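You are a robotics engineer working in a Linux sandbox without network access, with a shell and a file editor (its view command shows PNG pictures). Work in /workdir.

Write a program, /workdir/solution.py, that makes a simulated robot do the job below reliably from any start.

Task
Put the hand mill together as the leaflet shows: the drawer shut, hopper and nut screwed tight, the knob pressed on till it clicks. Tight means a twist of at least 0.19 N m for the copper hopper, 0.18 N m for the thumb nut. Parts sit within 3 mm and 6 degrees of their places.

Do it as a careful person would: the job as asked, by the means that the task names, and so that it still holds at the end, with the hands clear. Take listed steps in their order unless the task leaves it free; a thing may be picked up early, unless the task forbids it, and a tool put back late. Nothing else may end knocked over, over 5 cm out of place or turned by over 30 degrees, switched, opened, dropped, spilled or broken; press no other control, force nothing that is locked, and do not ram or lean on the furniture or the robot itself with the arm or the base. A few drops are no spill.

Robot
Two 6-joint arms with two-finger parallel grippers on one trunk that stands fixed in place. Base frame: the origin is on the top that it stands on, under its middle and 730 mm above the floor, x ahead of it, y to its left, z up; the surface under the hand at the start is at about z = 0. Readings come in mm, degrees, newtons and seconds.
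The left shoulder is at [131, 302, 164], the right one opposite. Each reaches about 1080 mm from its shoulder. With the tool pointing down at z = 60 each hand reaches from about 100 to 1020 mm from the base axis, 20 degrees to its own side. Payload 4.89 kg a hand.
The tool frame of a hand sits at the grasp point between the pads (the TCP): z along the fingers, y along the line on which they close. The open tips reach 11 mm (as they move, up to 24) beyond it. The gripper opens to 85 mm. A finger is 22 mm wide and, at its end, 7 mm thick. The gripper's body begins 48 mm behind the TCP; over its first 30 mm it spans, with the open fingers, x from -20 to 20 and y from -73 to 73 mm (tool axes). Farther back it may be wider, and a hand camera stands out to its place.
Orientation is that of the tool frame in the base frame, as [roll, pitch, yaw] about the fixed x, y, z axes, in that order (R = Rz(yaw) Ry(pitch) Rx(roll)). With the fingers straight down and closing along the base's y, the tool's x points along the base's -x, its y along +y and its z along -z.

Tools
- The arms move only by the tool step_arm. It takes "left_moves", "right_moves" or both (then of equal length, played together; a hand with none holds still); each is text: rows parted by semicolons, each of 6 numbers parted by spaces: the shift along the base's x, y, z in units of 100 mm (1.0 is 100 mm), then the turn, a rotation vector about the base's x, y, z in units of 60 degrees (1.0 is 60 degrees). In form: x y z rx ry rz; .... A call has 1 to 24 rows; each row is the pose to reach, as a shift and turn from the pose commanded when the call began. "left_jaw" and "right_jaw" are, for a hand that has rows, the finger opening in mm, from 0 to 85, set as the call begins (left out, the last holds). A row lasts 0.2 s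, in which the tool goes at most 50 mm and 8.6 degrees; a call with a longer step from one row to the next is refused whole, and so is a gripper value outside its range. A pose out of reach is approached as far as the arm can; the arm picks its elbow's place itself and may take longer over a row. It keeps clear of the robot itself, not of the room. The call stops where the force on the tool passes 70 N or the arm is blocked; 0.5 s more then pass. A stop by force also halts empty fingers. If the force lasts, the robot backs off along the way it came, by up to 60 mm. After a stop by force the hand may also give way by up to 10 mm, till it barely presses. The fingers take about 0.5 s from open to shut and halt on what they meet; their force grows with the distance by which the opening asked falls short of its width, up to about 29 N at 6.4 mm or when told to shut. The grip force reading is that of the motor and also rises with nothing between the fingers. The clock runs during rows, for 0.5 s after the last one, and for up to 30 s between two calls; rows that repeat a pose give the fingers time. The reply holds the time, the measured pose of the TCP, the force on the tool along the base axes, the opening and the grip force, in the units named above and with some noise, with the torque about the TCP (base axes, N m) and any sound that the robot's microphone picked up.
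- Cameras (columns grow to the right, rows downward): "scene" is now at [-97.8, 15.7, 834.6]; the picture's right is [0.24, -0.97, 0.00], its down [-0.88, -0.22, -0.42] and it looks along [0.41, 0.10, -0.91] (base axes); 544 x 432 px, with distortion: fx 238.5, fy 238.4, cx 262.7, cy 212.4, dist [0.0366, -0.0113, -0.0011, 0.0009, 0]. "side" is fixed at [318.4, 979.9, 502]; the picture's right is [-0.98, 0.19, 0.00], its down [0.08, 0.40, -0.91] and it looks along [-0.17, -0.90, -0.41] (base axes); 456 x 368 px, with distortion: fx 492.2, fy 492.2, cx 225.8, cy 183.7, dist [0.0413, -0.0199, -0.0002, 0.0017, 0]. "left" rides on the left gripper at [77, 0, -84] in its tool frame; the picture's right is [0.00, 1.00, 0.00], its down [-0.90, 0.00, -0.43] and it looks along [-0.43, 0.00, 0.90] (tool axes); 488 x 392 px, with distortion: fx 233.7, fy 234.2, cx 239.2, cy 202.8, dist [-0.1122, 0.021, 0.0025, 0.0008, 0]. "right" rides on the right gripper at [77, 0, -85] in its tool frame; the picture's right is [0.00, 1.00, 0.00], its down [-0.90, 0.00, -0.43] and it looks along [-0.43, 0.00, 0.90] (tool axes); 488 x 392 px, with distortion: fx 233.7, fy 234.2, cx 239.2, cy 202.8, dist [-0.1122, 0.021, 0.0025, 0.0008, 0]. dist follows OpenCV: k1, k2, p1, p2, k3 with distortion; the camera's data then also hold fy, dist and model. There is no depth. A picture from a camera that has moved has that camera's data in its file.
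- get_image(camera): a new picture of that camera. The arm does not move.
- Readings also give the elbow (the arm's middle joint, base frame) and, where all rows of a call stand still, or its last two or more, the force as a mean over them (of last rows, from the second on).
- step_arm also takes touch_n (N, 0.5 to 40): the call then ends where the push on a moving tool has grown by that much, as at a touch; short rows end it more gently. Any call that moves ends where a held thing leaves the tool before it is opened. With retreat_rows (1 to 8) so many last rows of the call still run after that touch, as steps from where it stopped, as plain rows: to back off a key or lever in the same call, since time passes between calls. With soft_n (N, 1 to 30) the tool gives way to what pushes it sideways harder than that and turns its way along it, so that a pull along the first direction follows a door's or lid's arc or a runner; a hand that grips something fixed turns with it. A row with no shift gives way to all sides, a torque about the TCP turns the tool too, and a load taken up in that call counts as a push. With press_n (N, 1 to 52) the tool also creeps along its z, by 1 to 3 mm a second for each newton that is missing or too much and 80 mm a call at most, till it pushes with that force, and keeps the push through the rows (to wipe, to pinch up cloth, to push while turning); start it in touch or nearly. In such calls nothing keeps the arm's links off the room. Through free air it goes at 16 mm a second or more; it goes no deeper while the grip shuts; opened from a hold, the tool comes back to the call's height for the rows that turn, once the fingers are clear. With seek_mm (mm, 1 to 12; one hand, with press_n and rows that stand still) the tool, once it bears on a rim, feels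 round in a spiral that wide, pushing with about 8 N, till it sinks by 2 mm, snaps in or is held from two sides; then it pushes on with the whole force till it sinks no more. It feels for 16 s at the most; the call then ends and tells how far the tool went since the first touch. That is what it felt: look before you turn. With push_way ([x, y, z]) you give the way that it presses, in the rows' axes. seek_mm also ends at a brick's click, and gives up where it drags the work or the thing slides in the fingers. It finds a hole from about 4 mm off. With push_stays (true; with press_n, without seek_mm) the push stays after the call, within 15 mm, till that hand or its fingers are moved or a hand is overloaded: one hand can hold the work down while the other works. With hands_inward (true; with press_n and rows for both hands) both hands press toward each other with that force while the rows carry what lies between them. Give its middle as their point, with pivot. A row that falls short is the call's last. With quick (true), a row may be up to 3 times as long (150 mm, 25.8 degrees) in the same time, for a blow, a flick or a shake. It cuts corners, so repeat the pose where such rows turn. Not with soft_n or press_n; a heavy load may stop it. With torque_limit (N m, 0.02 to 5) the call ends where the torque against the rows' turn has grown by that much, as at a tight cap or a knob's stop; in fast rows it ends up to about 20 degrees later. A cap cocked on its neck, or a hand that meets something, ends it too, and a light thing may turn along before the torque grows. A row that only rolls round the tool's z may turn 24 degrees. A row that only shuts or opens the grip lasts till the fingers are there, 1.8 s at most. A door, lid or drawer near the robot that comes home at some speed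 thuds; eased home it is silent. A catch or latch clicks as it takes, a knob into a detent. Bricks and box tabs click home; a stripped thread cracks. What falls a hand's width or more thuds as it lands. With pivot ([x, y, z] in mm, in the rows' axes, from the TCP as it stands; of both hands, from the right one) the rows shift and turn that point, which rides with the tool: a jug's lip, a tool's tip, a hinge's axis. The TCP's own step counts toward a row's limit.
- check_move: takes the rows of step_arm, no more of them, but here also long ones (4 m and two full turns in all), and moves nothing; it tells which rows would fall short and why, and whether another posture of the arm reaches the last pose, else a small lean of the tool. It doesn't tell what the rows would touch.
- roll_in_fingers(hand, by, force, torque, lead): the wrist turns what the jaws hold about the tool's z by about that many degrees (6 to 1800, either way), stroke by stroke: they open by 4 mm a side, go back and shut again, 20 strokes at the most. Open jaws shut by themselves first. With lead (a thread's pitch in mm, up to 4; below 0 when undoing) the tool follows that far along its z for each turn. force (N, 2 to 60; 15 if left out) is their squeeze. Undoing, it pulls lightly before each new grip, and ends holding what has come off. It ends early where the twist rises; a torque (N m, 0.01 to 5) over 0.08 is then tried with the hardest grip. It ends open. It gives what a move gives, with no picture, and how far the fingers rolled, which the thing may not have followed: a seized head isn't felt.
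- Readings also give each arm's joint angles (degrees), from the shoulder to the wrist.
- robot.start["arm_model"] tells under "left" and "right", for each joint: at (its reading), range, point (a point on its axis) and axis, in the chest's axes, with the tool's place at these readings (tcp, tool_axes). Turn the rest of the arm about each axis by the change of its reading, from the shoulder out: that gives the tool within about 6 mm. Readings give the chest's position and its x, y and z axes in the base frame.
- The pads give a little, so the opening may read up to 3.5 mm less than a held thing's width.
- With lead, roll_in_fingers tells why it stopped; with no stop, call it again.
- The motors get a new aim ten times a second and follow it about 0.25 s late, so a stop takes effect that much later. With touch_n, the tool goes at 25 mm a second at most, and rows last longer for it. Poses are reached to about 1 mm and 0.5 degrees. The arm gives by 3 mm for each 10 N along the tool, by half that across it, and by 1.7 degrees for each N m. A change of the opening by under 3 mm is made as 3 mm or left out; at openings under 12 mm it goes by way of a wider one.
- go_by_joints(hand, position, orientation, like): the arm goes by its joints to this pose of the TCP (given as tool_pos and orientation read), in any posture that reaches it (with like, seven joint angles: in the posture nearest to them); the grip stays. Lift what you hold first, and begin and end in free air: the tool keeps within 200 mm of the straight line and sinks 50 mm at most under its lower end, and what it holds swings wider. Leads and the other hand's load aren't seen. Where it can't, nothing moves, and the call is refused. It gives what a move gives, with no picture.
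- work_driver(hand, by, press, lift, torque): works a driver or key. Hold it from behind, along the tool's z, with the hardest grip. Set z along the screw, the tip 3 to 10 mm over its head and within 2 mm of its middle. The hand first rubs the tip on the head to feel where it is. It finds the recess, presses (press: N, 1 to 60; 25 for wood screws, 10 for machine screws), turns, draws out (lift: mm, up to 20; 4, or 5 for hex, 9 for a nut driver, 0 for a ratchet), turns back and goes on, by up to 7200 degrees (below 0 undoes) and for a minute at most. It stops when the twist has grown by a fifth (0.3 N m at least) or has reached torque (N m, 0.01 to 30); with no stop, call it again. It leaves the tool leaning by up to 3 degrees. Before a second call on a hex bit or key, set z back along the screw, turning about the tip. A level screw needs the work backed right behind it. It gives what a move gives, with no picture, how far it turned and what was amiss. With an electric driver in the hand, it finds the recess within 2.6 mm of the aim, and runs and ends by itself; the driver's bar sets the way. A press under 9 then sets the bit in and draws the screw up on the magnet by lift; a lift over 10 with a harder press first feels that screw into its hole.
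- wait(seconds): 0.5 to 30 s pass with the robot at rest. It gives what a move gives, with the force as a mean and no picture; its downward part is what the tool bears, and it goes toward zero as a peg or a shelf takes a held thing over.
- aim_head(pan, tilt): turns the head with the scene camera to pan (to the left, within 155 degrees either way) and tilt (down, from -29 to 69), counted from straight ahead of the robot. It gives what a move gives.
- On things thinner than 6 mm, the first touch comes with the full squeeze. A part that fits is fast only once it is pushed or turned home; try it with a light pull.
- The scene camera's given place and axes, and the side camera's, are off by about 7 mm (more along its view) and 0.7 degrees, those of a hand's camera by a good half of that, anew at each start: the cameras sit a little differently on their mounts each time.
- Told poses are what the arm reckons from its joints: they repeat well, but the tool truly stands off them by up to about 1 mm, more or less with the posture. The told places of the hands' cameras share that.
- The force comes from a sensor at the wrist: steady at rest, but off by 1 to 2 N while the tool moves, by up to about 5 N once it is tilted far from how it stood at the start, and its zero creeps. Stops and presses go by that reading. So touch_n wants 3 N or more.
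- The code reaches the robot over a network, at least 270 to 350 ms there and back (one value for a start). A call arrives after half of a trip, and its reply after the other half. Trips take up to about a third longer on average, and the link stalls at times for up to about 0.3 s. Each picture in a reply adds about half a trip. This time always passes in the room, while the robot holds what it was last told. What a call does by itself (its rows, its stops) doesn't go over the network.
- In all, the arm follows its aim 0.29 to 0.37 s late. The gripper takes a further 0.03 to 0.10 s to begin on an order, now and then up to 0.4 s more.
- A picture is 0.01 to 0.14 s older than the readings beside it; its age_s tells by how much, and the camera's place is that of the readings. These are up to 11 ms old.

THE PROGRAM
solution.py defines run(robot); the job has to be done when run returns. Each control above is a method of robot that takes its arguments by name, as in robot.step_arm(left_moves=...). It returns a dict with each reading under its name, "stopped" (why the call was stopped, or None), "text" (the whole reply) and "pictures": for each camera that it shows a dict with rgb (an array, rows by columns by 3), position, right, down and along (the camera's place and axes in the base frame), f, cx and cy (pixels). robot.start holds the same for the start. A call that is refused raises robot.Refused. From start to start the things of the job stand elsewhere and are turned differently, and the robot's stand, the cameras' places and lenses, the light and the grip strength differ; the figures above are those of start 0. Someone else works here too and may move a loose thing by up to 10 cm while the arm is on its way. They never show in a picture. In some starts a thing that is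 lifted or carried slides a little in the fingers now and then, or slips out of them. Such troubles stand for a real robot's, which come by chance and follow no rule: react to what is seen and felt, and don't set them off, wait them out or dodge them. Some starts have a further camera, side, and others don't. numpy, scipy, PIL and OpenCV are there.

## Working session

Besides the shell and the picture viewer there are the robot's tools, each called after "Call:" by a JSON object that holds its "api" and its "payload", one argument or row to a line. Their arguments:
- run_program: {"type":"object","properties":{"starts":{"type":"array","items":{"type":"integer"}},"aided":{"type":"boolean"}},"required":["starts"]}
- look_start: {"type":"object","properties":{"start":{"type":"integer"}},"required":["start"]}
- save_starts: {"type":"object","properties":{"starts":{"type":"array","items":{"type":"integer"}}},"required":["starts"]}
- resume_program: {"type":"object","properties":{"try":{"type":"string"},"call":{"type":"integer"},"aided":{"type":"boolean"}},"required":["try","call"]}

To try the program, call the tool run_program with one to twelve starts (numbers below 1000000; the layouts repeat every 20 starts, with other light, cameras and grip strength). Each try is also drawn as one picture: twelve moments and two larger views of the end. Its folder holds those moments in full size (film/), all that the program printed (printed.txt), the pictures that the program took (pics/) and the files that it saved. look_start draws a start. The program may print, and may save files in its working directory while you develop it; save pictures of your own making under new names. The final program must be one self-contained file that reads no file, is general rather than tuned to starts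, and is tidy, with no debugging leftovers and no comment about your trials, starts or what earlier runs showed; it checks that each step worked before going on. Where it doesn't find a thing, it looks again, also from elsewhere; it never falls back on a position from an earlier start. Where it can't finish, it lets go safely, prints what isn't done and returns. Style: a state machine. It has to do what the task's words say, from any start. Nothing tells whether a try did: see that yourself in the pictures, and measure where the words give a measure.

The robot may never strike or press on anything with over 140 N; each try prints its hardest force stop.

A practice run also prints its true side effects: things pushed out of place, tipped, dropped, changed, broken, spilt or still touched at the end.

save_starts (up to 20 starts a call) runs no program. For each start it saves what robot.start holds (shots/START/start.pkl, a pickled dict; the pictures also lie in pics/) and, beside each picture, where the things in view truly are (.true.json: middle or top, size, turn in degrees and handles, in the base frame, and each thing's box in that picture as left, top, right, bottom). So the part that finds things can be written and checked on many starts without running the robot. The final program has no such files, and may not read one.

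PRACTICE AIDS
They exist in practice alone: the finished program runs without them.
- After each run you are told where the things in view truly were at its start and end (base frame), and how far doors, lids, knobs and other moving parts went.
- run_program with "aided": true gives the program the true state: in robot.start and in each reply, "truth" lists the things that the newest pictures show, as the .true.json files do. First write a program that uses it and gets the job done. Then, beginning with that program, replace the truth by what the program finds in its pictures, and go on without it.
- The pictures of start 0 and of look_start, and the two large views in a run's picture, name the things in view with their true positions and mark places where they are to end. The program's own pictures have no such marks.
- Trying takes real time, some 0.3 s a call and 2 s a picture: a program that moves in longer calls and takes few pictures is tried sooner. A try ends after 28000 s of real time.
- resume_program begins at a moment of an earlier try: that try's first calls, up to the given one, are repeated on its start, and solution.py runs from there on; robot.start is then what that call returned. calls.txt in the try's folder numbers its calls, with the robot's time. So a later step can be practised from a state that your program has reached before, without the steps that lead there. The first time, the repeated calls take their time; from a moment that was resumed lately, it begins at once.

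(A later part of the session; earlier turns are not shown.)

```bash
cd /workdir; ls; wc -l src/*; cat go
```

```text
dev
go
pics
runs
shots
solution.py
src
start0
tt.py
    98 src/10_geometry.py
     5 src/15_stuff.py
   200 src/20_shapes.py
    75 src/25_parts.py
   148 src/30_robot.py
   240 src/40_vision.py
   258 src/45_search.py
   251 src/50_motion.py
   289 src/55_bench.py
   316 src/60_grasps.py
   317 src/70_hands.py
   215 src/80_job.py
  2412 total
#!/bin/bash
# go [RUN N [stop-expr]] : build with the spy, optionally resuming a saved state
cd /workdir; : > /tmp/res.py
if [ -n "$1" ] && [ "$1" != - ]; then echo "RESUME='$(ls -d /workdir/runs/$(printf %03d $1)_*)/state_$2.pkl'" > /tmp/res.py; cat /tmp/res.py; fi
if [ -n "$3" ]; then echo "STOP=lambda job: $3" >> /tmp/res.py; fi
python3 dev/build.py dev/spy.py /tmp/res.py
```

```bash
cd /workdir; cat src/10_geometry* src/15_stuff* src/20_shapes* src/25_parts*
```

```text
import contextlib
import copy
import enum
import functools
import itertools
from dataclasses import dataclass

import cv2
import numpy as np
from scipy import ndimage
from scipy.spatial.transform import Rotation

# ======================================================================================
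# Geometry. Lengths are in mm, angles in degrees, poses are 4 x 4 matrices.
# ======================================================================================

X, Y, Z = np.eye(3)


def unit(v):
    v = np.asarray(v, float)
    return v / np.maximum(np.linalg.norm(v, axis=-1, keepdims=True), 1e-12)


def norm(v):
    return float(np.linalg.norm(v))


def shift(x, y=None, z=None):
    """A pure translation, from a vector or from three numbers."""
    T = np.eye(4)
    T[:3, 3] = x if y is None else (x, y, z)
    return T


def turn(vector):
    """A pure rotation, from a rotation vector."""
    T = np.eye(4)
    T[:3, :3] = cv2.Rodrigues(np.radians(np.asarray(vector, float)))[0]
    return T


def turn_about(point, vector):
    return shift(point) @ turn(vector) @ shift(-np.asarray(point, float))


def turn_vector(T):
    return np.degrees(Rotation.from_matrix(T[:3, :3]).as_rotvec())


def frame(origin, z, x):
    """The pose with this z axis whose x axis lies nearest to x."""
    z = unit(z)
    y = np.cross(z, x)
    y = unit(y if norm(y) > 1e-6 else np.cross(z, np.roll(z, 1) + 0.1))
    T = shift(origin)
    T[:3, :3] = np.column_stack([np.cross(y, z), y, z])
    return T


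def inverse(T):
    return np.linalg.inv(T)


def carry(T, points):
    return np.asarray(points, float) @ T[:3, :3].T + T[:3, 3]


def place_of(T):
    return T[:3, 3].copy()


def heading(degrees):
    return np.array([np.cos(np.radians(degrees)), np.sin(np.radians(degrees)), 0.0])


def bearing(v):
    return float(np.degrees(np.arctan2(v[1], v[0])))


def angle_between(a, b):
    return float(np.degrees(np.arccos(np.clip(unit(a) @ unit(b), -1, 1))))


def wrapped(angle, period=360.0):
    return (angle + period / 2) % period - period / 2


def blend(A, B, share):
    """The pose that lies this share of the way from A to B."""
    T = turn(turn_vector(B @ inverse(A)) * share) @ A
    T[:3, 3] = A[:3, 3] + (B[:3, 3] - A[:3, 3]) * share
    return T


def apart(A, B, point=np.zeros(3)):
    """How far two poses of a thing differ: at one of its points, and in angle."""
    return norm(carry(A, point) - carry(B, point)), norm(turn_vector(A @ inverse(B)))
# Materials, as (warmth, lightness, hue). Warmth is (red - blue) / (red + blue); hue tells where green lies between them.
BRASS, COPPER, RED = (0.64, 0.5, 0.68), (0.57, 0.3, 0.32), (0.54, 0.3, 0.08)
WALNUT, BEECH, BRISTLE = (0.42, 0.3, 0.37), (0.38, 0.5, 0.53), (0.2, 0.12, 0.4)
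BLACK, CERAMIC, STEEL = (0.0, 0.08, 0.5), (0.03, 0.8, 0.5), (0.02, 0.45, 0.5)
PAPER, BLUE, BACKDROP = (0.02, 0.85, 0.5), (-0.08, 0.55, 0.3), (0.02, 0.5, 0.5)
# ======================================================================================
# Solids. Each gives its edges as seen from an eye, meets rays and tells distances.
# ======================================================================================

class Solid:
    """Base of the primitives: `at` is its pose in the model, `stuff` its material."""

    def __init__(self, stuff, at):
        self.stuff = stuff
        self.at = np.eye(4) if at is None else at
        self.back = inverse(self.at)

    def moved(self, T):
        other = copy.copy(self)
        Solid.__init__(other, self.stuff, T @ self.at)
        return other

    def edges(self, eye, spacing):
        """Points, tangents, outward directions and 'is an outline' of the edges facing the eye."""
        eye = carry(self.back, eye)
        points, tangents, first, second = self.creases(spacing)
        sight = unit(eye - points)
        a, b = (sight * first).sum(1), (sight * second).sum(1)
        keep = np.maximum(a, b) > 0.02
        found = [(points[keep], tangents[keep], unit(first + second)[keep], np.minimum(a, b)[keep] < 0.02)]
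        points, tangents, outward, outline = map(np.concatenate, zip(*found, *self.limbs(eye, spacing)))
        R = self.at[:3, :3]
        return carry(self.at, points), tangents @ R.T, outward @ R.T, outline

    def limbs(self, eye, spacing):
        return []

    def depth(self, eye, rays):
        """How far each ray goes before it meets the solid; infinite where it misses."""
        with np.errstate(divide='ignore', invalid='ignore'):
            return self.own_depth(carry(self.back, eye), rays @ self.at[:3, :3])

    def gap(self, points):
        """Distance of points from the surface, negative inside."""
        return self.own_gap(carry(self.back, points))


class Box(Solid):
    def __init__(self, stuff, xs, ys, zs, at=None):
        super().__init__(stuff, at)
        self.low, self.high = np.array([xs, ys, zs], float).T
        self.cache = {}

    def creases(self, spacing):
        if spacing not in self.cache:
            rows, ends, axes = [], (self.low, self.high), np.eye(3)
            for k, i, j in itertools.product(range(3), (0, 1), (0, 1)):
                a, b = (k + 1) % 3, (k + 2) % 3
                length = self.high[k] - self.low[k]
                n = max(1, round(length / spacing))
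                start = axes[a] * ends[i][a] + axes[b] * ends[j][b] + axes[k] * self.low[k]
                points = start + np.outer((np.arange(n) + 0.5) / n * length, axes[k])
                rows.append([points] + [np.tile(v, (n, 1)) for v in
                                        (axes[k], axes[a] * (2 * i - 1), axes[b] * (2 * j - 1))])
            self.cache[spacing] = [np.concatenate(column) for column in zip(*rows)]
        return self.cache[spacing]

    def own_depth(self, eye, rays):
        a, b = (self.low - eye) / rays, (self.high - eye) / rays
        enter, leave = np.minimum(a, b).max(1), np.maximum(a, b).min(1)
        return np.where((enter <= leave) & (enter > 0), enter, np.inf)

    def own_gap(self, points):
        out = np.maximum(self.low - points, points - self.high)
        return np.linalg.norm(np.maximum(out, 0), axis=-1) + np.minimum(out.max(-1), 0)


class Lathe(Solid):
    """A solid of revolution about z. Its closed profile of (r, z) runs anticlockwise."""

    def __init__(self, stuff, profile, at=None):
        super().__init__(stuff, at)
        self.a = np.array(profile, float)
        self.d = np.roll(self.a, -1, 0) - self.a
        self.normal = unit(self.d[:, ::-1] * (1, -1))
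        self.real = (self.a[:, 0] > 0) | (self.d[:, 0] != 0)
        self.cache = {}

    def creases(self, spacing):
        if spacing not in self.cache:
            rows = []
            for (r, z), after, before in zip(self.a, self.normal, np.roll(self.normal, 1, 0)):
                if r > 0:
                    n = max(8, round(2 * np.pi * r / spacing))
                    phi = (np.arange(n) + 0.5) * 2 * np.pi / n
                    out = np.column_stack([np.cos(phi), np.sin(phi), np.zeros(n)])
                    rows.append([out * r + Z * z, np.cross(Z, out),
                                 out * before[0] + Z * before[1], out * after[0] + Z * after[1]])
            self.cache[spacing] = [np.concatenate(column) for column in zip(*rows)]
        return self.cache[spacing]

    def limbs(self, eye, spacing):
        reach, phi, found = np.hypot(eye[0], eye[1]) + 1e-9, bearing(eye), []
        for (r, z), (dr, dz), (nr, nz) in zip(self.a, self.d, self.normal):
            cosine = (r * nr - (eye[2] - z) * nz) / (reach * nr) if nr > 0.01 else 1
            if abs(cosine) < 1:
                n = max(1, round(np.hypot(dr, dz) / spacing))
                s = (np.arange(n)[:, None] + 0.5) / n
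                for side in (-1, 1):
                    out = heading(phi + side * np.degrees(np.arccos(cosine)))
                    found.append((out * (r + s * dr) + Z * (z + s * dz), np.tile(unit(out * dr + Z * dz), (n, 1)),
                                  np.tile(out * nr + Z * nz, (n, 1)), np.ones(n, bool)))
        return found

    def own_depth(self, eye, rays):
        (r, z), (dr, dz) = self.a[self.real].T, self.d[self.real].T
        flat, up = dz == 0, rays[:, 2:]
        aa, ab, bb = (rays[:, :2] ** 2).sum(1)[:, None], rays[:, :2] @ eye[:2, None], eye[:2] @ eye[:2]
        t = (z[flat] - eye[2]) / up
        s = (np.sqrt(aa * t * t + 2 * ab * t + bb) - r[flat]) / dr[flat]
        hits = [np.where((s >= 0) & (s <= 1) & (t > 0), t, np.inf)]
        r, z, dr, dz = r[~flat], z[~flat], dr[~flat], dz[~flat]
        c, m = r + dr / dz * (eye[2] - z), dr / dz * up
        A, B = aa - m * m, ab - c * m
        root = np.sqrt(B * B - A * (bb - c * c))
        for t in ((-B - root) / A, (-B + root) / A):
            s = (eye[2] + t * up - z) / dz
            hits.append(np.where((s >= 0) & (s <= 1) & (t > 0), t, np.inf))
        return np.hstack(hits).min(1)

    def own_gap(self, points):
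        a, d = self.a[self.real], self.d[self.real]
        r, z = np.hypot(points[..., :1], points[..., 1:2]) - a[:, 0], points[..., 2:] - a[:, 1]
        s = np.clip((r * d[:, 0] + z * d[:, 1]) / (d ** 2).sum(1), 0, 1)
        distance = np.hypot(r - s * d[:, 0], z - s * d[:, 1]).min(-1)
        crossed = ((z < 0) != (z < d[:, 1])) & ((r * d[:, 1] - z * d[:, 0]) * d[:, 1] < 0)
        return np.where(crossed.sum(-1) % 2 == 1, -distance, distance)


def rod(stuff, radius, z0, z1, at=None):
    return Lathe(stuff, [(0, z0), (radius, z0), (radius, z1), (0, z1)], at)


def tube(stuff, inner, outer, z0, z1, at=None):
    return Lathe(stuff, [(inner, z0), (outer, z0), (outer, z1), (inner, z1)], at)


class Model:
    """A rigid thing made of solids."""

    def __init__(self, *solids):
        self.solids = solids
        self.stuffs = np.array([s.stuff for s in solids] + [BACKDROP])
        creases = [carry(s.at, s.creases(3)[0]) for s in solids]
        self.main_stuff = max(zip(map(len, creases), (s.stuff for s in solids)))[1]
        self.hull = np.concatenate(creases)
        self.low, self.high = self.hull.min(0), self.hull.max(0)
        self.middle = (self.low + self.high) / 2
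        self.radius = np.linalg.norm(self.hull - self.middle, axis=1).max()

    def gap_within(self, points, reach):
        """Like gap, but only exact up to `reach`, which makes it quick."""
        gaps = np.maximum(self.low - points, points - self.high).max(-1)
        near = gaps < reach
        if near.any():
            gaps[near] = self.gap(points[near])
        return gaps

    def cast(self, eye, rays):
        """Depth of each ray, and the number of the solid that it meets (-1 for none)."""
        depths = np.array([s.depth(eye, rays) for s in self.solids])
        nearest = depths.min(0)
        return nearest, np.where(np.isfinite(nearest), depths.argmin(0), -1)

    def gap(self, points):
        return np.min([s.gap(points) for s in self.solids], axis=0)

    def contour(self, eye, spacing):
        """Visible edge points with tangents, outward directions, weights and both sides' stuffs."""
        points, tangents, outward, outline = map(np.concatenate, zip(*(s.edges(eye, spacing) for s in self.solids)))
        sight = points - eye
        distance = np.linalg.norm(sight, axis=1)
        across = unit(np.cross(sight, tangents))
        across *= np.where((across * outward).sum(1) < 0, -1, 1)[:, None]
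        (inner, own), (outer, behind) = (self.cast(eye, unit(sight + side * 0.25 * across)) for side in (-1, 1))
        seen = (own >= 0) & (inner > distance - np.where(outline, 15, 3.5)) & (outer > distance - 1.5)
        step = outer > inner + 2.5
        inside, outside = self.stuffs[own], self.stuffs[behind]
        unlike = (inside != outside).any(1)
        kept = seen & np.where(outline, step | unlike, ~step & (unlike | (self.gap(points + 0.3 * outward) > 0.1)))
        weight = np.where(unlike, 1.0, np.where(outline, 0.5, 0.2))
        return [a[kept] for a in (points, tangents, across, weight, inside, outside)]


def joined(*placed):
    """One model from (model, pose) pairs."""
    return Model(*(solid.moved(T) for model, T in placed for solid in model.solids))


def distance(a, A, b, B, reach=15.0):
    """The least distance between two placed models, up to `reach`."""
    if norm(carry(A, a.middle) - carry(B, b.middle)) > a.radius + b.radius + reach:
        return reach
    T = inverse(B) @ A
    return min(b.gap_within(carry(T, a.hull), reach).min(), a.gap_within(carry(inverse(T), b.hull), reach).min(), reach)
# ======================================================================================
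# The things on the table. A part's frame has its origin under its axis, and z up as in the mill.
# ======================================================================================

BOARD_TOP = 12.0
BOARD = Model(Box(BLUE, (-130, 130), (-310, 310), (0, BOARD_TOP)))
LEAFLET = Model(Box(PAPER, (0, 2), (-210, 210), (0, 297), shift(0, 0, 6) @ turn(30 * Y)))   # origin: under its foot
EASEL = Model(Box(PAPER, (0, 120), (-210, 210), (-8, 299), shift(0, 0, 6) @ turn(30 * Y)))   # with what props it up

SOCKET = np.array([66.0, -30.0, 12.0])
STAND = Model(Box(BLACK, (-79, 79), (-99, 69), (0, 12)), Box(WALNUT, (-49.4, 49.4), (-49.6, 51.3), (46.3, 61.7)),
              Box(WALNUT, (-47.7, -29.3), (-49.8, 49.8), (12, 46.3)),
              Box(WALNUT, (29.3, 47.7), (-49.8, 49.8), (12, 46.3)),
              Box(WALNUT, (-29.3, 29.3), (45, 49.8), (12, 46.3)),
              tube(BLACK, 16.5, 31.8, 61.7, 68), tube(BRASS, 23, 26, 68, 75.5),
              tube(BLACK, 7.75, 11.4, 0, 21, shift(SOCKET)))
DRAWER = Model(Box(BEECH, (-27.9, -25), (-36, 53.9), (0, 32)), Box(BEECH, (25, 27.9), (-36, 53.9), (0, 32)),
               Box(BEECH, (-25, 25), (51.2, 53.9), (0, 32)), Box(BEECH, (-25, 25), (-36, 51.2), (0, 3)),
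               Box(BEECH, (-30.6, 30.6), (-41.6, -36), (0, 34.7)),
               Lathe(BRASS, [(0, 0), (4, 0), (4, 5.7), (8.2, 5.7), (8.2, 19), (0, 19)], shift(0, -41.6, 19) @ turn(90 * X)))
SPINDLE = Model(Lathe(STEEL, [(0, 0), (15.9, 0), (15.9, 3.4), (6.1, 27.2), (6.1, 80), (4.3, 80), (4.3, 98),
                              (2.8, 98), (2.8, 110), (0, 110)]))
RING = Model(tube(CERAMIC, 17, 22.5, 0, 24))
HOPPER = Model(tube(COPPER, 26.4, 29, 0, 60))
LID = Model(Lathe(WALNUT, [(6.5, 0), (25.8, 0), (25.8, 6), (28.8, 6), (28.8, 17.8), (6.5, 17.8)]))
COLLAR = Model(tube(BRASS, 5.3, 15.9, 0, 9.5))
CRANK_PIN = np.array([80.0, 0.0, 9.0])
CRANK = Model(Box(RED, (-11, -4), (-11, 11), (0, 9)), Box(RED, (4, 11), (-11, 11), (0, 9)),
              Box(RED, (-4, 4), (-11, -4), (0, 9)), Box(RED, (-4, 4), (4, 11), (0, 9)),
              Box(RED, (11, 87), (-7, 7), (0, 9)), rod(STEEL, 3, 0, 12, shift(CRANK_PIN)))
NUT = Model(Lathe(BRASS, [(0, 11), (3.3, 11), (3.3, 0), (13, 0), (13, 13), (8, 16.5), (0, 16.5)]))
KNOB = Model(Lathe(BEECH, [(0, 13), (3.3, 13), (3.3, 0), (10.5, 0), (10.5, 13), (13.5, 17), (14, 27), (8, 31.5), (0, 31.5)]))
BRUSH = Model(rod(BEECH, 6.9, 0, 49.5), rod(STEEL, 7.1, 49.5, 57.8),
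              Lathe(BRISTLE, [(0, 57.8), (7, 57.8), (9.2, 75), (0, 75)]))


@dataclass(frozen=True, eq=False)
class Part:
    name: str
    model: Model
    seat: tuple        # where it belongs, in the stand's frame
    entry: tuple       # from the seat to where it is let go, to the mouth of its fit, and to free air
    band: tuple        # the pads meet it at this width, between these heights
    holds: tuple       # points of its middle plane to take it by
    rests: tuple       # the turns in which it can lie on a flat top, upright first
    yaws: tuple = (0,)   # the hand's turns in which it is gripped; a round part needs but one
    blind: bool = False  # only a blind hole tells its underside from its top

    @property
    def round(self):
        return len(self.yaws) == 1


def about_y(*angles):
    return tuple(Y * angle for angle in angles)


def heights(*zs):
    return tuple(Z * z for z in zs)


# In the order of the leaflet.
PARTS = {part.name: part for part in (
    Part('drawer', DRAWER, (0, -13.9, 12), tuple(np.array([(0, -41, 0.8), (0, -98, 0.8), (0, -98, 20)])),
         (56, 0, 32), ((0, -20, 18),), (Y * 0, Y * 90, Y * -90, X * -90, Y * 180), yaws=(90, 270)),
    Part('spindle', SPINDLE, (0, 0, 62), heights(0, 16, 26), (12.2, 28, 80), heights(62, 50), about_y(0, 97)),
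    Part('ring', RING, (0, 0, 68), heights(0, 11, 114), (45, 0, 24), heights(18, 13), about_y(0, 90)),
    Part('hopper', HOPPER, (0, 0, 68), heights(6, 11, 114), (58, 0, 60), heights(52, 40), about_y(0, 90)),
    Part('lid', LID, (0, 0, 122), heights(0, 52, 62), (57.6, 6, 17.8), heights(13), about_y(0, 90, 180)),
    Part('collar', COLLAR, (0, 0, 142), heights(0, 32, 42), (31.8, 0, 9.5), heights(5.5), about_y(0, 90)),
    Part('crank', CRANK, (0, 0, 151.5), heights(0, 23, 33), (22, 0, 9), heights(5.5),
         (X * 0, X * 90, X * -90, X * 180), yaws=(0, 180)),
    Part('nut', NUT, (0, 0, 160.5), heights(6, 14, 30), (26, 0, 13), heights(7), about_y(0, 90, 180), blind=True),
    Part('knob', KNOB, (80, 0, 160.5), heights(0, 15, 32), (28, 17, 27), heights(22), about_y(0, 81, 180)),
    Part('brush', BRUSH, tuple(SOCKET), heights(0, 24, 34), (13.8, 0, 57), heights(44, 36), about_y(0, 88)))}
```

```bash
cd /workdir; cat src/30_robot* src/40_vision*
```

```text
# ======================================================================================
# The robot's own shape: grippers, arms and the head's pole.
# ======================================================================================

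CAMERA = frame((76.8, 0, -84.7), (-0.4302, 0, 0.9027), Y)   # a hand's camera in its tool frame, as designed
PAD_LENGTH = 37.5
PAD_SIDES = Model(*(Box(PAPER, (10.95, 11), ys, (-26.5, 7.7)) for ys in ((-49.3, -44), (44, 49.3))))   # when open


def fingertip(gap):
    """How far the fingertips reach beyond the TCP at this opening."""
    return np.sqrt(57.5 ** 2 - (gap / 2 - 5.5) ** 2) - 33.5


def link(a, b, half_width, half_depth):
    """A bar of the finger linkage between two (y, z) points."""
    a, b = np.r_[0, a], np.r_[0, b]
    return Box(BLACK, (-half_width, half_width), (-half_depth, half_depth),
               (-half_depth, norm(b - a) + half_depth), frame(a, b - a, X))


@functools.lru_cache(64)
def gripper(gap):
    """The hand with its camera, in the tool frame, at an opening of whole mm."""
    tip, half = fingertip(gap), gap / 2
    swing = np.arcsin((half - 5.5) / 57.5)
    knuckle = np.array([30.6, -83.5]) + 31.7 * np.array([np.cos(0.58 - swing), np.sin(0.58 - swing)])
    solids = [rod(BLACK, 38, -142, -94), Box(BLACK, (-20, 20), (-42, 42), (-96, -70)),
              Box(BLACK, (-20, 20), (-22, 22), (-70, -52)), Box(BLACK, (66, 98), (-14, 14), (-110, -78)),
              Box(BLACK, (30, 70), (-8, 8), (-124, -96)), Box(BLACK, (-56, -26), (-22, 22), (-118, -78))]
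    for side in (-1, 1):
        flip = np.array([side, 1])
        inner, outer = (half + 7.5, tip - 44.5) * flip, (half + 25.5, tip - 51) * flip
        solids += [Box(BLACK, (-11, 11), sorted((side * half, side * (half + 7.5))), (tip - PAD_LENGTH, tip)),
                   link((13.2, -77.5) * flip, inner, 19.5, 6), link(knuckle * flip, outer, 14, 6),
                   link((30.6, -83.5) * flip, knuckle * flip, 14, 6),
                   link((half + 11, tip - 38) * flip, outer, 13.5, 5),
                   link((half + 8.5, tip - 8) * flip, (half + 11.5, tip - 38) * flip, 8.5, 3.5)]
    return Model(*solids)


POLE = Model(rod(BLACK, 47, 0, 42), Box(BLACK, (-45, 45), (-30, 30), (42, 80)), Box(BLACK, (-90, 80), (-25, 25), (80, 112)),
             Box(BLACK, (-20, 20), (-16, 16), (108, 760)), Box(BLACK, (-190, -30), (-34, 34), (150, 760)),
             Box(BLACK, (-170, 40), (-90, 90), (760, 900)))

HAND_BALLS = np.array([(0, 0, -120, 42), (0, 0, -80, 44), (84, 0, -95, 26), (52, 0, -112, 24), (-48, 0, -91, 30)]
                      + [(0, side * y, z, r) for side in (-1, 1) for y, z, r in
                         ((52, -82, 24), (52, -48, 28), (20, -45, 26), (44, -18, 19), (44, 6, 17),
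                          (16, -14, 19), (16, 12, 17))], float)


class Balls:
    """A row of balls that can stand in a camera's sight, like a Model."""

    def __init__(self, middles, radii):
        self.middles, self.radii = middles, radii
        self.middle = middles.mean(0)
        self.radius = (np.linalg.norm(middles - self.middle, axis=1) + radii).max()

    def cast(self, eye, rays):
        ahead = rays @ (self.middles - eye).T
        inside = self.radii ** 2 - ((self.middles - eye) ** 2).sum(1) + ahead ** 2
        depths = np.where((inside > 0) & (ahead > 0), ahead - np.sqrt(abs(inside)), np.inf)
        return depths.min(1), depths.argmin(1)


class Linkage:
    """One arm's kinematics. Postures are its six joint angles; the left arm mirrors the right."""

    # The links as rows of balls: first and last point of the skeleton, radius and number of balls.
    LINKS = [(0, 1, 72, 2), (2, 3, 60, 3), (3, 4, 52, 9), (4, 5, 57, 3), (5, 6, 42, 9), (6, 7, 42, 4),
             (7, 8, 42, 3), (8, 9, 42, 3)]

    def __init__(self, description, chest, side):
        self.side = side
        points = carry(chest, description['point'])[[0, 1, 3, 4, 5, 6]]
        self.base, self.limits = points[0], np.array(description['range'])[[0, 1, 3, 4, 5, 6]]
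        across = unit(points[1] - points[0])
        steps = np.diff(points, axis=0)
        self.offsets = steps[:4] @ across
        self.upper, self.fore = np.linalg.norm(steps[1:3] - np.outer(self.offsets[1:3], across), axis=1)
        self.wrist = norm(steps[4]) / np.sqrt(2)
        self.hand = self.wrist + norm(carry(chest, description['tcp']) - points[5])
        self.owner = np.repeat(np.arange(len(self.LINKS) + 1), [n for *_, n in self.LINKS] + [len(HAND_BALLS)])
        self.radii = np.r_[np.array([r for _, _, r, _ in self.LINKS])[self.owner[:-len(HAND_BALLS)]], HAND_BALLS[:, 3]]

    def skeleton(self, postures):
        """For each posture the points along the arm and the tool's pose."""
        pan, lift, elbow, pitch, bend, roll = np.radians(np.atleast_2d(postures)).T[:, :, None]
        ahead = X * np.cos(pan) + Y * np.sin(pan) * self.side
        left = np.cross(Z, ahead)
        across = left * self.side
        upper, fore, wrist = (ahead * np.sin(a) + Z * np.cos(a)
                              for a in (lift, lift + elbow, lift + elbow - pitch + np.pi / 2))
        z = across * np.cos(bend) + np.cross(left, wrist) * np.sin(bend)
        x = -wrist * np.cos(roll) - np.cross(z, wrist) * np.sin(roll) * self.side
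        start = self.base + 0 * ahead
        steps = [across * self.offsets[0], upper * self.upper, across * self.offsets[1], fore * self.fore,
                 across * self.offsets[3], wrist * self.wrist, z * self.wrist]
        points = np.stack([start * (1, 1, 0) + 20 * Z, start - 60 * Z] + list(itertools.accumulate([start] + steps)), 1)
        poses = np.tile(np.eye(4), (len(z), 1, 1))
        poses[:, :3] = np.stack([x, np.cross(z, x), z, points[:, -2] + z * self.hand], 2)
        return points, poses

    def poses(self, postures):
        return self.skeleton(postures)[1]

    def balls(self, postures):
        """For each posture the middles of the balls that cover the arm, and the tool's pose."""
        points, poses = self.skeleton(postures)
        rows = [points[:, a, None] + np.linspace(0, 1, n)[:, None] * (points[:, b] - points[:, a])[:, None]
                for a, b, _, n in self.LINKS]
        return np.concatenate(rows + [carry_all(poses, HAND_BALLS[:, :3])], 1), poses

    def posture(self, T):
        """The elbow-up posture for a tool pose; None where there is none away from limits and singularities."""
        x, z = T[:3, 0], T[:3, 2]
        centre, offset = place_of(T) - z * self.hand - self.base, self.offsets.sum()
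        if norm(centre[:2]) < offset + 40:
            return None
        pan = bearing(centre) - self.side * np.degrees(np.arcsin(offset / norm(centre[:2])))
        ahead, left = heading(pan), heading(pan + 90)
        wrist = unit(np.cross(z, left))
        u, v = (centre - wrist * self.wrist) @ ahead, (centre - wrist * self.wrist) @ Z
        cosine = (u * u + v * v - self.upper ** 2 - self.fore ** 2) / (2 * self.upper * self.fore)
        if not -1 < cosine < 0.96 or abs(z @ left) > 0.93:
            return None
        elbow = np.arccos(cosine)
        lift = np.arctan2(u, v) - np.arctan2(self.fore * np.sin(elbow), self.upper + self.fore * cosine)
        q = np.degrees([np.radians(pan * self.side), lift, elbow, lift + elbow + np.arctan2(wrist[2], wrist @ ahead),
                        np.arccos(z @ left * self.side), np.arctan2(np.cross(x, wrist) @ z, -x @ wrist) * self.side])
        return q if ((q > self.limits[:, 0] + 3) & (q < self.limits[:, 1] - 3)).all() else None

    def own_room(self, balls):
        """By how much the arm's far links stay outside the margins of its near ones, for each posture."""
        hand, wrist, near = self.owner == 8, (self.owner >= 5) & (self.owner < 8), self.owner <= 2
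        return np.min([ball_gap(balls[:, a], self.radii[a], balls[:, b], self.radii[b]) - margin
                       for a, b, margin in ((hand, near, 26), (wrist, near, 50), (hand, self.owner == 4, 20))], axis=0)


def carry_all(poses, points):
    return points @ poses[:, :3, :3].transpose(0, 2, 1) + poses[:, None, :3, 3]


def ball_gap(a, a_radii, b, b_radii):
    """The least distance between two sets of balls, for each posture."""
    squares = (a * a).sum(-1)[..., None] + (b * b).sum(-1)[..., None, :] - 2 * a @ np.swapaxes(b, -1, -2)
    return (np.sqrt(np.maximum(squares, 0)) - a_radii[:, None] - b_radii).min((-1, -2))
# ======================================================================================
# Vision: models are laid over pictures and moved until their edges meet the pictures'.
# ======================================================================================

class View:
    """A picture from a hand's camera.

    `mount` is a correction of the camera's place on the hand that all its pictures share; `screens`
    are the (model, pose) pairs that stood in its sight when it was taken.
    """

    def __init__(self, picture, hand, mount, screens):
        self.rgb = cv2.GaussianBlur(np.float32(picture['rgb']), (0, 0), 0.5)
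        self.height, self.width = self.rgb.shape[:2]
        self.focal = np.array([picture['f'], picture.get('fy', picture['f'])])
        self.centre = np.array([picture['cx'], picture['cy']])
        self.lens = np.array(picture.get('dist', np.zeros(5)), float)
        self.hand, self.mount, self.screens = hand, mount, screens
        self.blurred = functools.cache(lambda width: cv2.GaussianBlur(self.rgb, (0, 0), width * 0.4))

    @property
    def pose(self):
        return self.hand @ CAMERA @ self.mount

    @property
    def eye(self):
        return place_of(self.pose)

    def pixels(self, local):
        """Pixels of points given in the camera's own frame."""
        k1, k2, p1, p2, k3 = self.lens
        depth = np.maximum(local[..., 2], 1e-3)
        x, y = np.clip(local[..., 0] / depth, -2, 2), np.clip(local[..., 1] / depth, -2, 2)
        r2 = x * x + y * y
        scale = 1 + r2 * (k1 + r2 * (k2 + r2 * k3))
        scale = np.where(r2 > 3.5, 10, scale)
        bent = np.stack([x * scale + 2 * p1 * x * y + p2 * (r2 + 2 * x * x),
                         y * scale + 2 * p2 * x * y + p1 * (r2 + 2 * y * y)], -1)
        return bent * self.focal + self.centre

    def project(self, points):
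        return self.pixels(carry(inverse(self.pose), points))

    def rays(self, pixels):
        K = np.array([[self.focal[0], 0, self.centre[0]], [0, self.focal[1], self.centre[1]], [0, 0, 1]])
        flat = cv2.undistortPointsIter(np.float64(pixels).reshape(-1, 1, 2), K, self.lens, None, None, (3, 20, 1e-6))
        return unit(np.insert(flat.reshape(-1, 2), 2, 1, axis=1)) @ self.pose[:3, :3].T

    def shows(self, pixels, border=2):
        return ((pixels >= border) & (pixels < (self.width - 1 - border, self.height - 1 - border))).all(-1)

    def unblocked(self, points, blockers):
        """Which points the robot and the (model, pose) pairs in `blockers` leave in sight."""
        sight = points - self.eye
        return depths_to(self.screens + list(blockers), self.eye, unit(sight)) > np.linalg.norm(sight, axis=1) - 1


def depths_to(things, eye, rays):
    """How far each ray goes before it meets one of the (model, pose) pairs."""
    depths = np.full(len(rays), np.inf)
    for model, T in things:
        middle = carry(T, model.middle) - eye
        near = np.flatnonzero(middle @ middle - (rays @ middle) ** 2 < model.radius ** 2)
        if len(near):
            depths[near] = np.minimum(depths[near], model.cast(carry(inverse(T), eye), rays[near] @ T[:3, :3])[0])
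    return depths


def sample(image, pixels):
    pixels = np.float32(pixels)
    return cv2.remap(image, pixels[..., 0], pixels[..., 1], cv2.INTER_LINEAR, borderMode=cv2.BORDER_REPLICATE)


def warmth_of(rgb):
    return (rgb[..., 0] - rgb[..., 2]) / (rgb[..., 0] + rgb[..., 2] + 16)


def likeness(rgb, stuff):
    """From 0 to 1: how well colours suit a material."""
    warmth, yellowness = warmth_of(rgb), (rgb[..., 1] - rgb[..., 2]) / (rgb[..., 0] + rgb[..., 2] + 16)
    return np.exp(-0.5 * (((warmth - stuff[..., 0]) / 0.17) ** 2 + ((yellowness - warmth * stuff[..., 2]) / 0.05) ** 2))


def steepness(change):
    """The size of a change of colour, with more weight on hue than on light."""
    return np.sqrt(change.mean(-1) ** 2 + (change[..., 0] - change[..., 2]) ** 2
                   + 4 * (change[..., 1] - change[..., ::2].mean(-1)) ** 2)


class Trace:
    """The visible edges of a model at a pose in one view."""

    def __init__(self, view, model, T, blockers=(), fineness=30):
        self.view = view
        pixel = norm(carry(T, model.middle) - view.eye) / view.focal[0]
        spacing = float(np.sqrt(2) ** np.round(2 * np.log2(max(2.2 * pixel, model.radius / fineness))))
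        found = model.contour(carry(inverse(T), view.eye), spacing)
        points = carry(T, found[0])
        keep = view.shows(view.project(points)) & view.unblocked(points, blockers)
        self.points, self.tangents, self.across, self.weight, self.inside, self.outside = (a[keep] for a in found)

    def image(self, T):
        """Per edge point: its pixel, and the directions along the edge and out of it."""
        view, L = self.view, inverse(self.view.pose) @ T
        pixels = view.pixels(carry(L, self.points))
        along = unit(view.pixels(carry(L, self.points + 0.1 * self.tangents)) - pixels)
        outward = view.pixels(carry(L, self.points + 0.1 * self.across)) - pixels
        normals = along[:, ::-1] * (1, -1)
        return pixels, along, normals * np.where((outward * normals).sum(1) < 0, -1, 1)[:, None]

    def matches(self, T, reach):
        """Per edge point: pixel, outward normal, offset of the picture's edge along it, and its merit."""
        view = self.view
        pixels, along, normals = self.image(T)
        steps = np.arange(-reach - 1.5, reach + 1.6, 0.5)
        lines = pixels[:, None] + steps[:, None] * normals[:, None]
        rgb = sum(sample(view.rgb, lines + side * along[:, None]) for side in (-1, 0, 1)) / 3

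        slope = steepness(rgb[:, :-2] - rgb[:, 2:])
        left, middle, right = slope[:, 1:-3], slope[:, 2:-2], slope[:, 3:-1]
        inner, outer, steps = rgb[:, :-6], rgb[:, 6:], steps[3:-3]
        strength = middle / ((inner + outer).mean(2) / 2 + 25)
        merit = strength / (strength + EDGE_HALF) * ((middle >= left) & (middle > right))
        merit *= self.agreement(inner, outer) * (view.shows(lines[:, :-6], 1) & view.shows(lines[:, 6:], 1))

        rows = np.arange(len(pixels))
        best = (merit * np.exp(-0.5 * (steps / reach) ** 2)).argmax(1)
        a, b, c = left[rows, best], middle[rows, best], right[rows, best]
        offset = steps[best] + 0.5 * np.clip(0.5 * (c - a) / np.maximum(2 * b - a - c, 1e-9), -0.5, 0.5)
        return pixels, normals, offset, merit[rows, best]

    def agreement(self, inner, outer):
        """How well the colours on the two sides of an edge suit the materials expected there."""
        warmer, lighter = (self.inside - self.outside).T[:2, :, None]
        plain = abs(warmer) > 0.05 + 0.4 * np.maximum(self.inside, self.outside)[:, :1]
        by_warmth = (warmth_of(inner) - warmth_of(outer)) * np.sign(warmer) / (0.03 + 0.15 * abs(warmer))
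        by_light = np.where((inner - outer).sum(2) * lighter > 0, 1, 0.3)
        return np.where(plain, np.clip(by_warmth, 0.1, 1), np.where(abs(lighter) > 0.27, by_light, 1))


EDGE_HALF = 0.05  # the edge strength that counts as half an edge


def small_move(x):
    return shift(x[:3]) @ turn(x[3:])


def fit(model, T, views, reaches=(6, 4, 3, 2, 2), stiffness=None, blockers=(), mount=None, marks=None):
    """Move a model until its edges lie on the pictures' edges; returns the pose.

    `stiffness` (6 x 6) holds the pose near T: shifts of the model's middle, then turns, in base
    axes. If the views' `mount` is given, it is refined too, in place; `marks` is then a model of
    something on the hand that shows in all of them.
    """
    start, size = T, 6 if mount is None else 12
    prior = np.eye(size) * 0.02
    prior[:6, :6] = np.eye(6) * 1e-3 if stiffness is None else stiffness
    for reach in reaches:
        traces = [t for t in (Trace(v, model, T, blockers) for v in views) if len(t.points) > 5]
        fixed = [Trace(v, marks, v.hand) for v in views] if marks else []
        for _ in range(2 if traces else 0):
            middle = carry(T, model.middle)
            rows = [edge_rows(t, T, reach, middle) for t in traces] + [edge_rows(t, t.view.hand, reach) for t in fixed]
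            J, wanted, trust = map(np.concatenate, zip(*rows))
            J, x = J[:, :size], np.zeros(size)
            off = np.r_[middle - carry(start, model.middle), turn_vector(T @ inverse(start)), x[6:]]
            for scale in (reach, reach / 2, reach / 4):
                w = trust / (1 + ((wanted - J @ x) / scale) ** 2) ** 2
                x = np.linalg.solve(J.T @ (J * w[:, None]) + prior, J.T @ (w * wanted) - prior @ off)
            T = shift(middle) @ small_move(x[:6]) @ shift(-middle) @ T
            if mount is not None:
                mount[:] = mount @ small_move(x[6:])
    return T


def edge_rows(trace, T, reach, middle=None):
    """Per edge point: how it moves along its normal with each unknown, how far it should, and the trust in that.

    The unknowns are the model's move about its middle, if it has one, and the camera's move.
    """
    view, camera = trace.view, trace.view.pose
    pixels, normals, offset, merit = trace.matches(T, reach)
    points = carry(T, trace.points)
    local = carry(inverse(camera), points)
    slope = np.column_stack([((view.pixels(local + 0.01 * e) - pixels) * normals).sum(1) * 100 for e in (X, Y, Z)])
    pull = slope @ camera[:3, :3].T
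    own = np.zeros((len(points), 6)) if middle is None else np.hstack([pull, np.radians(np.cross(points - middle, pull))])
    return np.hstack([own, -slope, -np.radians(np.cross(local, slope))]), offset, merit ** 2 * trace.weight


def edge_score(model, T, views, blockers=(), credit=None):
    """From 0 to 1: how much of the model's visible edges the pictures show where they should be.

    `credit` gives, for a view, how much an edge counts at each pixel.
    """
    got = total = 0.0
    for view in views:
        trace = Trace(view, model, T, blockers)
        if len(trace.points) > 5:
            pixels, normals, offset, merit = trace.matches(T, 2)
            found = (pixels + normals * offset[:, None])[:, None]
            across, along = (steepness(sample(view.blurred(2), found + step) - sample(view.blurred(2), found - step))[:, 0]
                             for step in (0.7 * normals[:, None], 0.7 * normals[:, None, ::-1] * (1, -1)))
            merit = merit ** 2 / (merit ** 2 + (0.4 * (1 - merit)) ** 2) * (across / np.hypot(across, along + 1e-6)) ** 6
            if credit:
                merit *= sample(credit(view), found)[:, 0]
            got += trace.weight @ (merit * np.exp(-0.5 * (offset / 1.2) ** 2))
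            total += trace.weight.sum()
    return got / (total + 5)


def colour_score(model, T, views, blockers=()):
    """From 0 to 1: how much of the model's visible surface shows the colour of its material."""
    found = []
    for view in views:
        eye = carry(inverse(T), view.eye)
        across = frame(model.middle, model.middle - eye, X)
        grid = np.linspace(-model.radius, model.radius, 24)
        rays = unit(carry(across, [(x, y, 0) for x in grid for y in grid]) - eye)
        depths, solids = model.cast(eye, rays)
        met = solids >= 0
        points = carry(T, eye + rays[met] * depths[met, None])
        pixels = view.project(points)
        seen = view.shows(pixels) & view.unblocked(points, blockers)
        if seen.any():
            found.append(likeness(sample(view.rgb, pixels[None, seen])[0], model.stuffs[solids[met][seen]]))
    return float(np.concatenate(found).mean()) if found else 0.0


def hole_score(model, T, views):
    """From 0 to 1: how well the pictures agree that the model's underside has a dark hole and its top has none."""
    votes = [0.5]
    spots = np.array([0 * Z] + [8 * heading(a) for a in range(0, 360, 30)])
    for view, (level, facing) in itertools.product(views, ((0, -1), (model.high[2], 1))):
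        points = carry(T, spots + Z * level)
        if angle_between(T[:3, 2] * facing, view.eye - points[0]) < 50 and view.unblocked(points[:1], ())[0]:
            light = sample(view.rgb, view.project(points)[None])[0, :, 0]
            dark = np.clip((0.85 - light[0] / (np.percentile(light[1:], 25) + 1)) / 0.25, 0, 1)
            votes += [dark if facing < 0 else 1 - dark] * 3
    return float(np.mean(votes))
```

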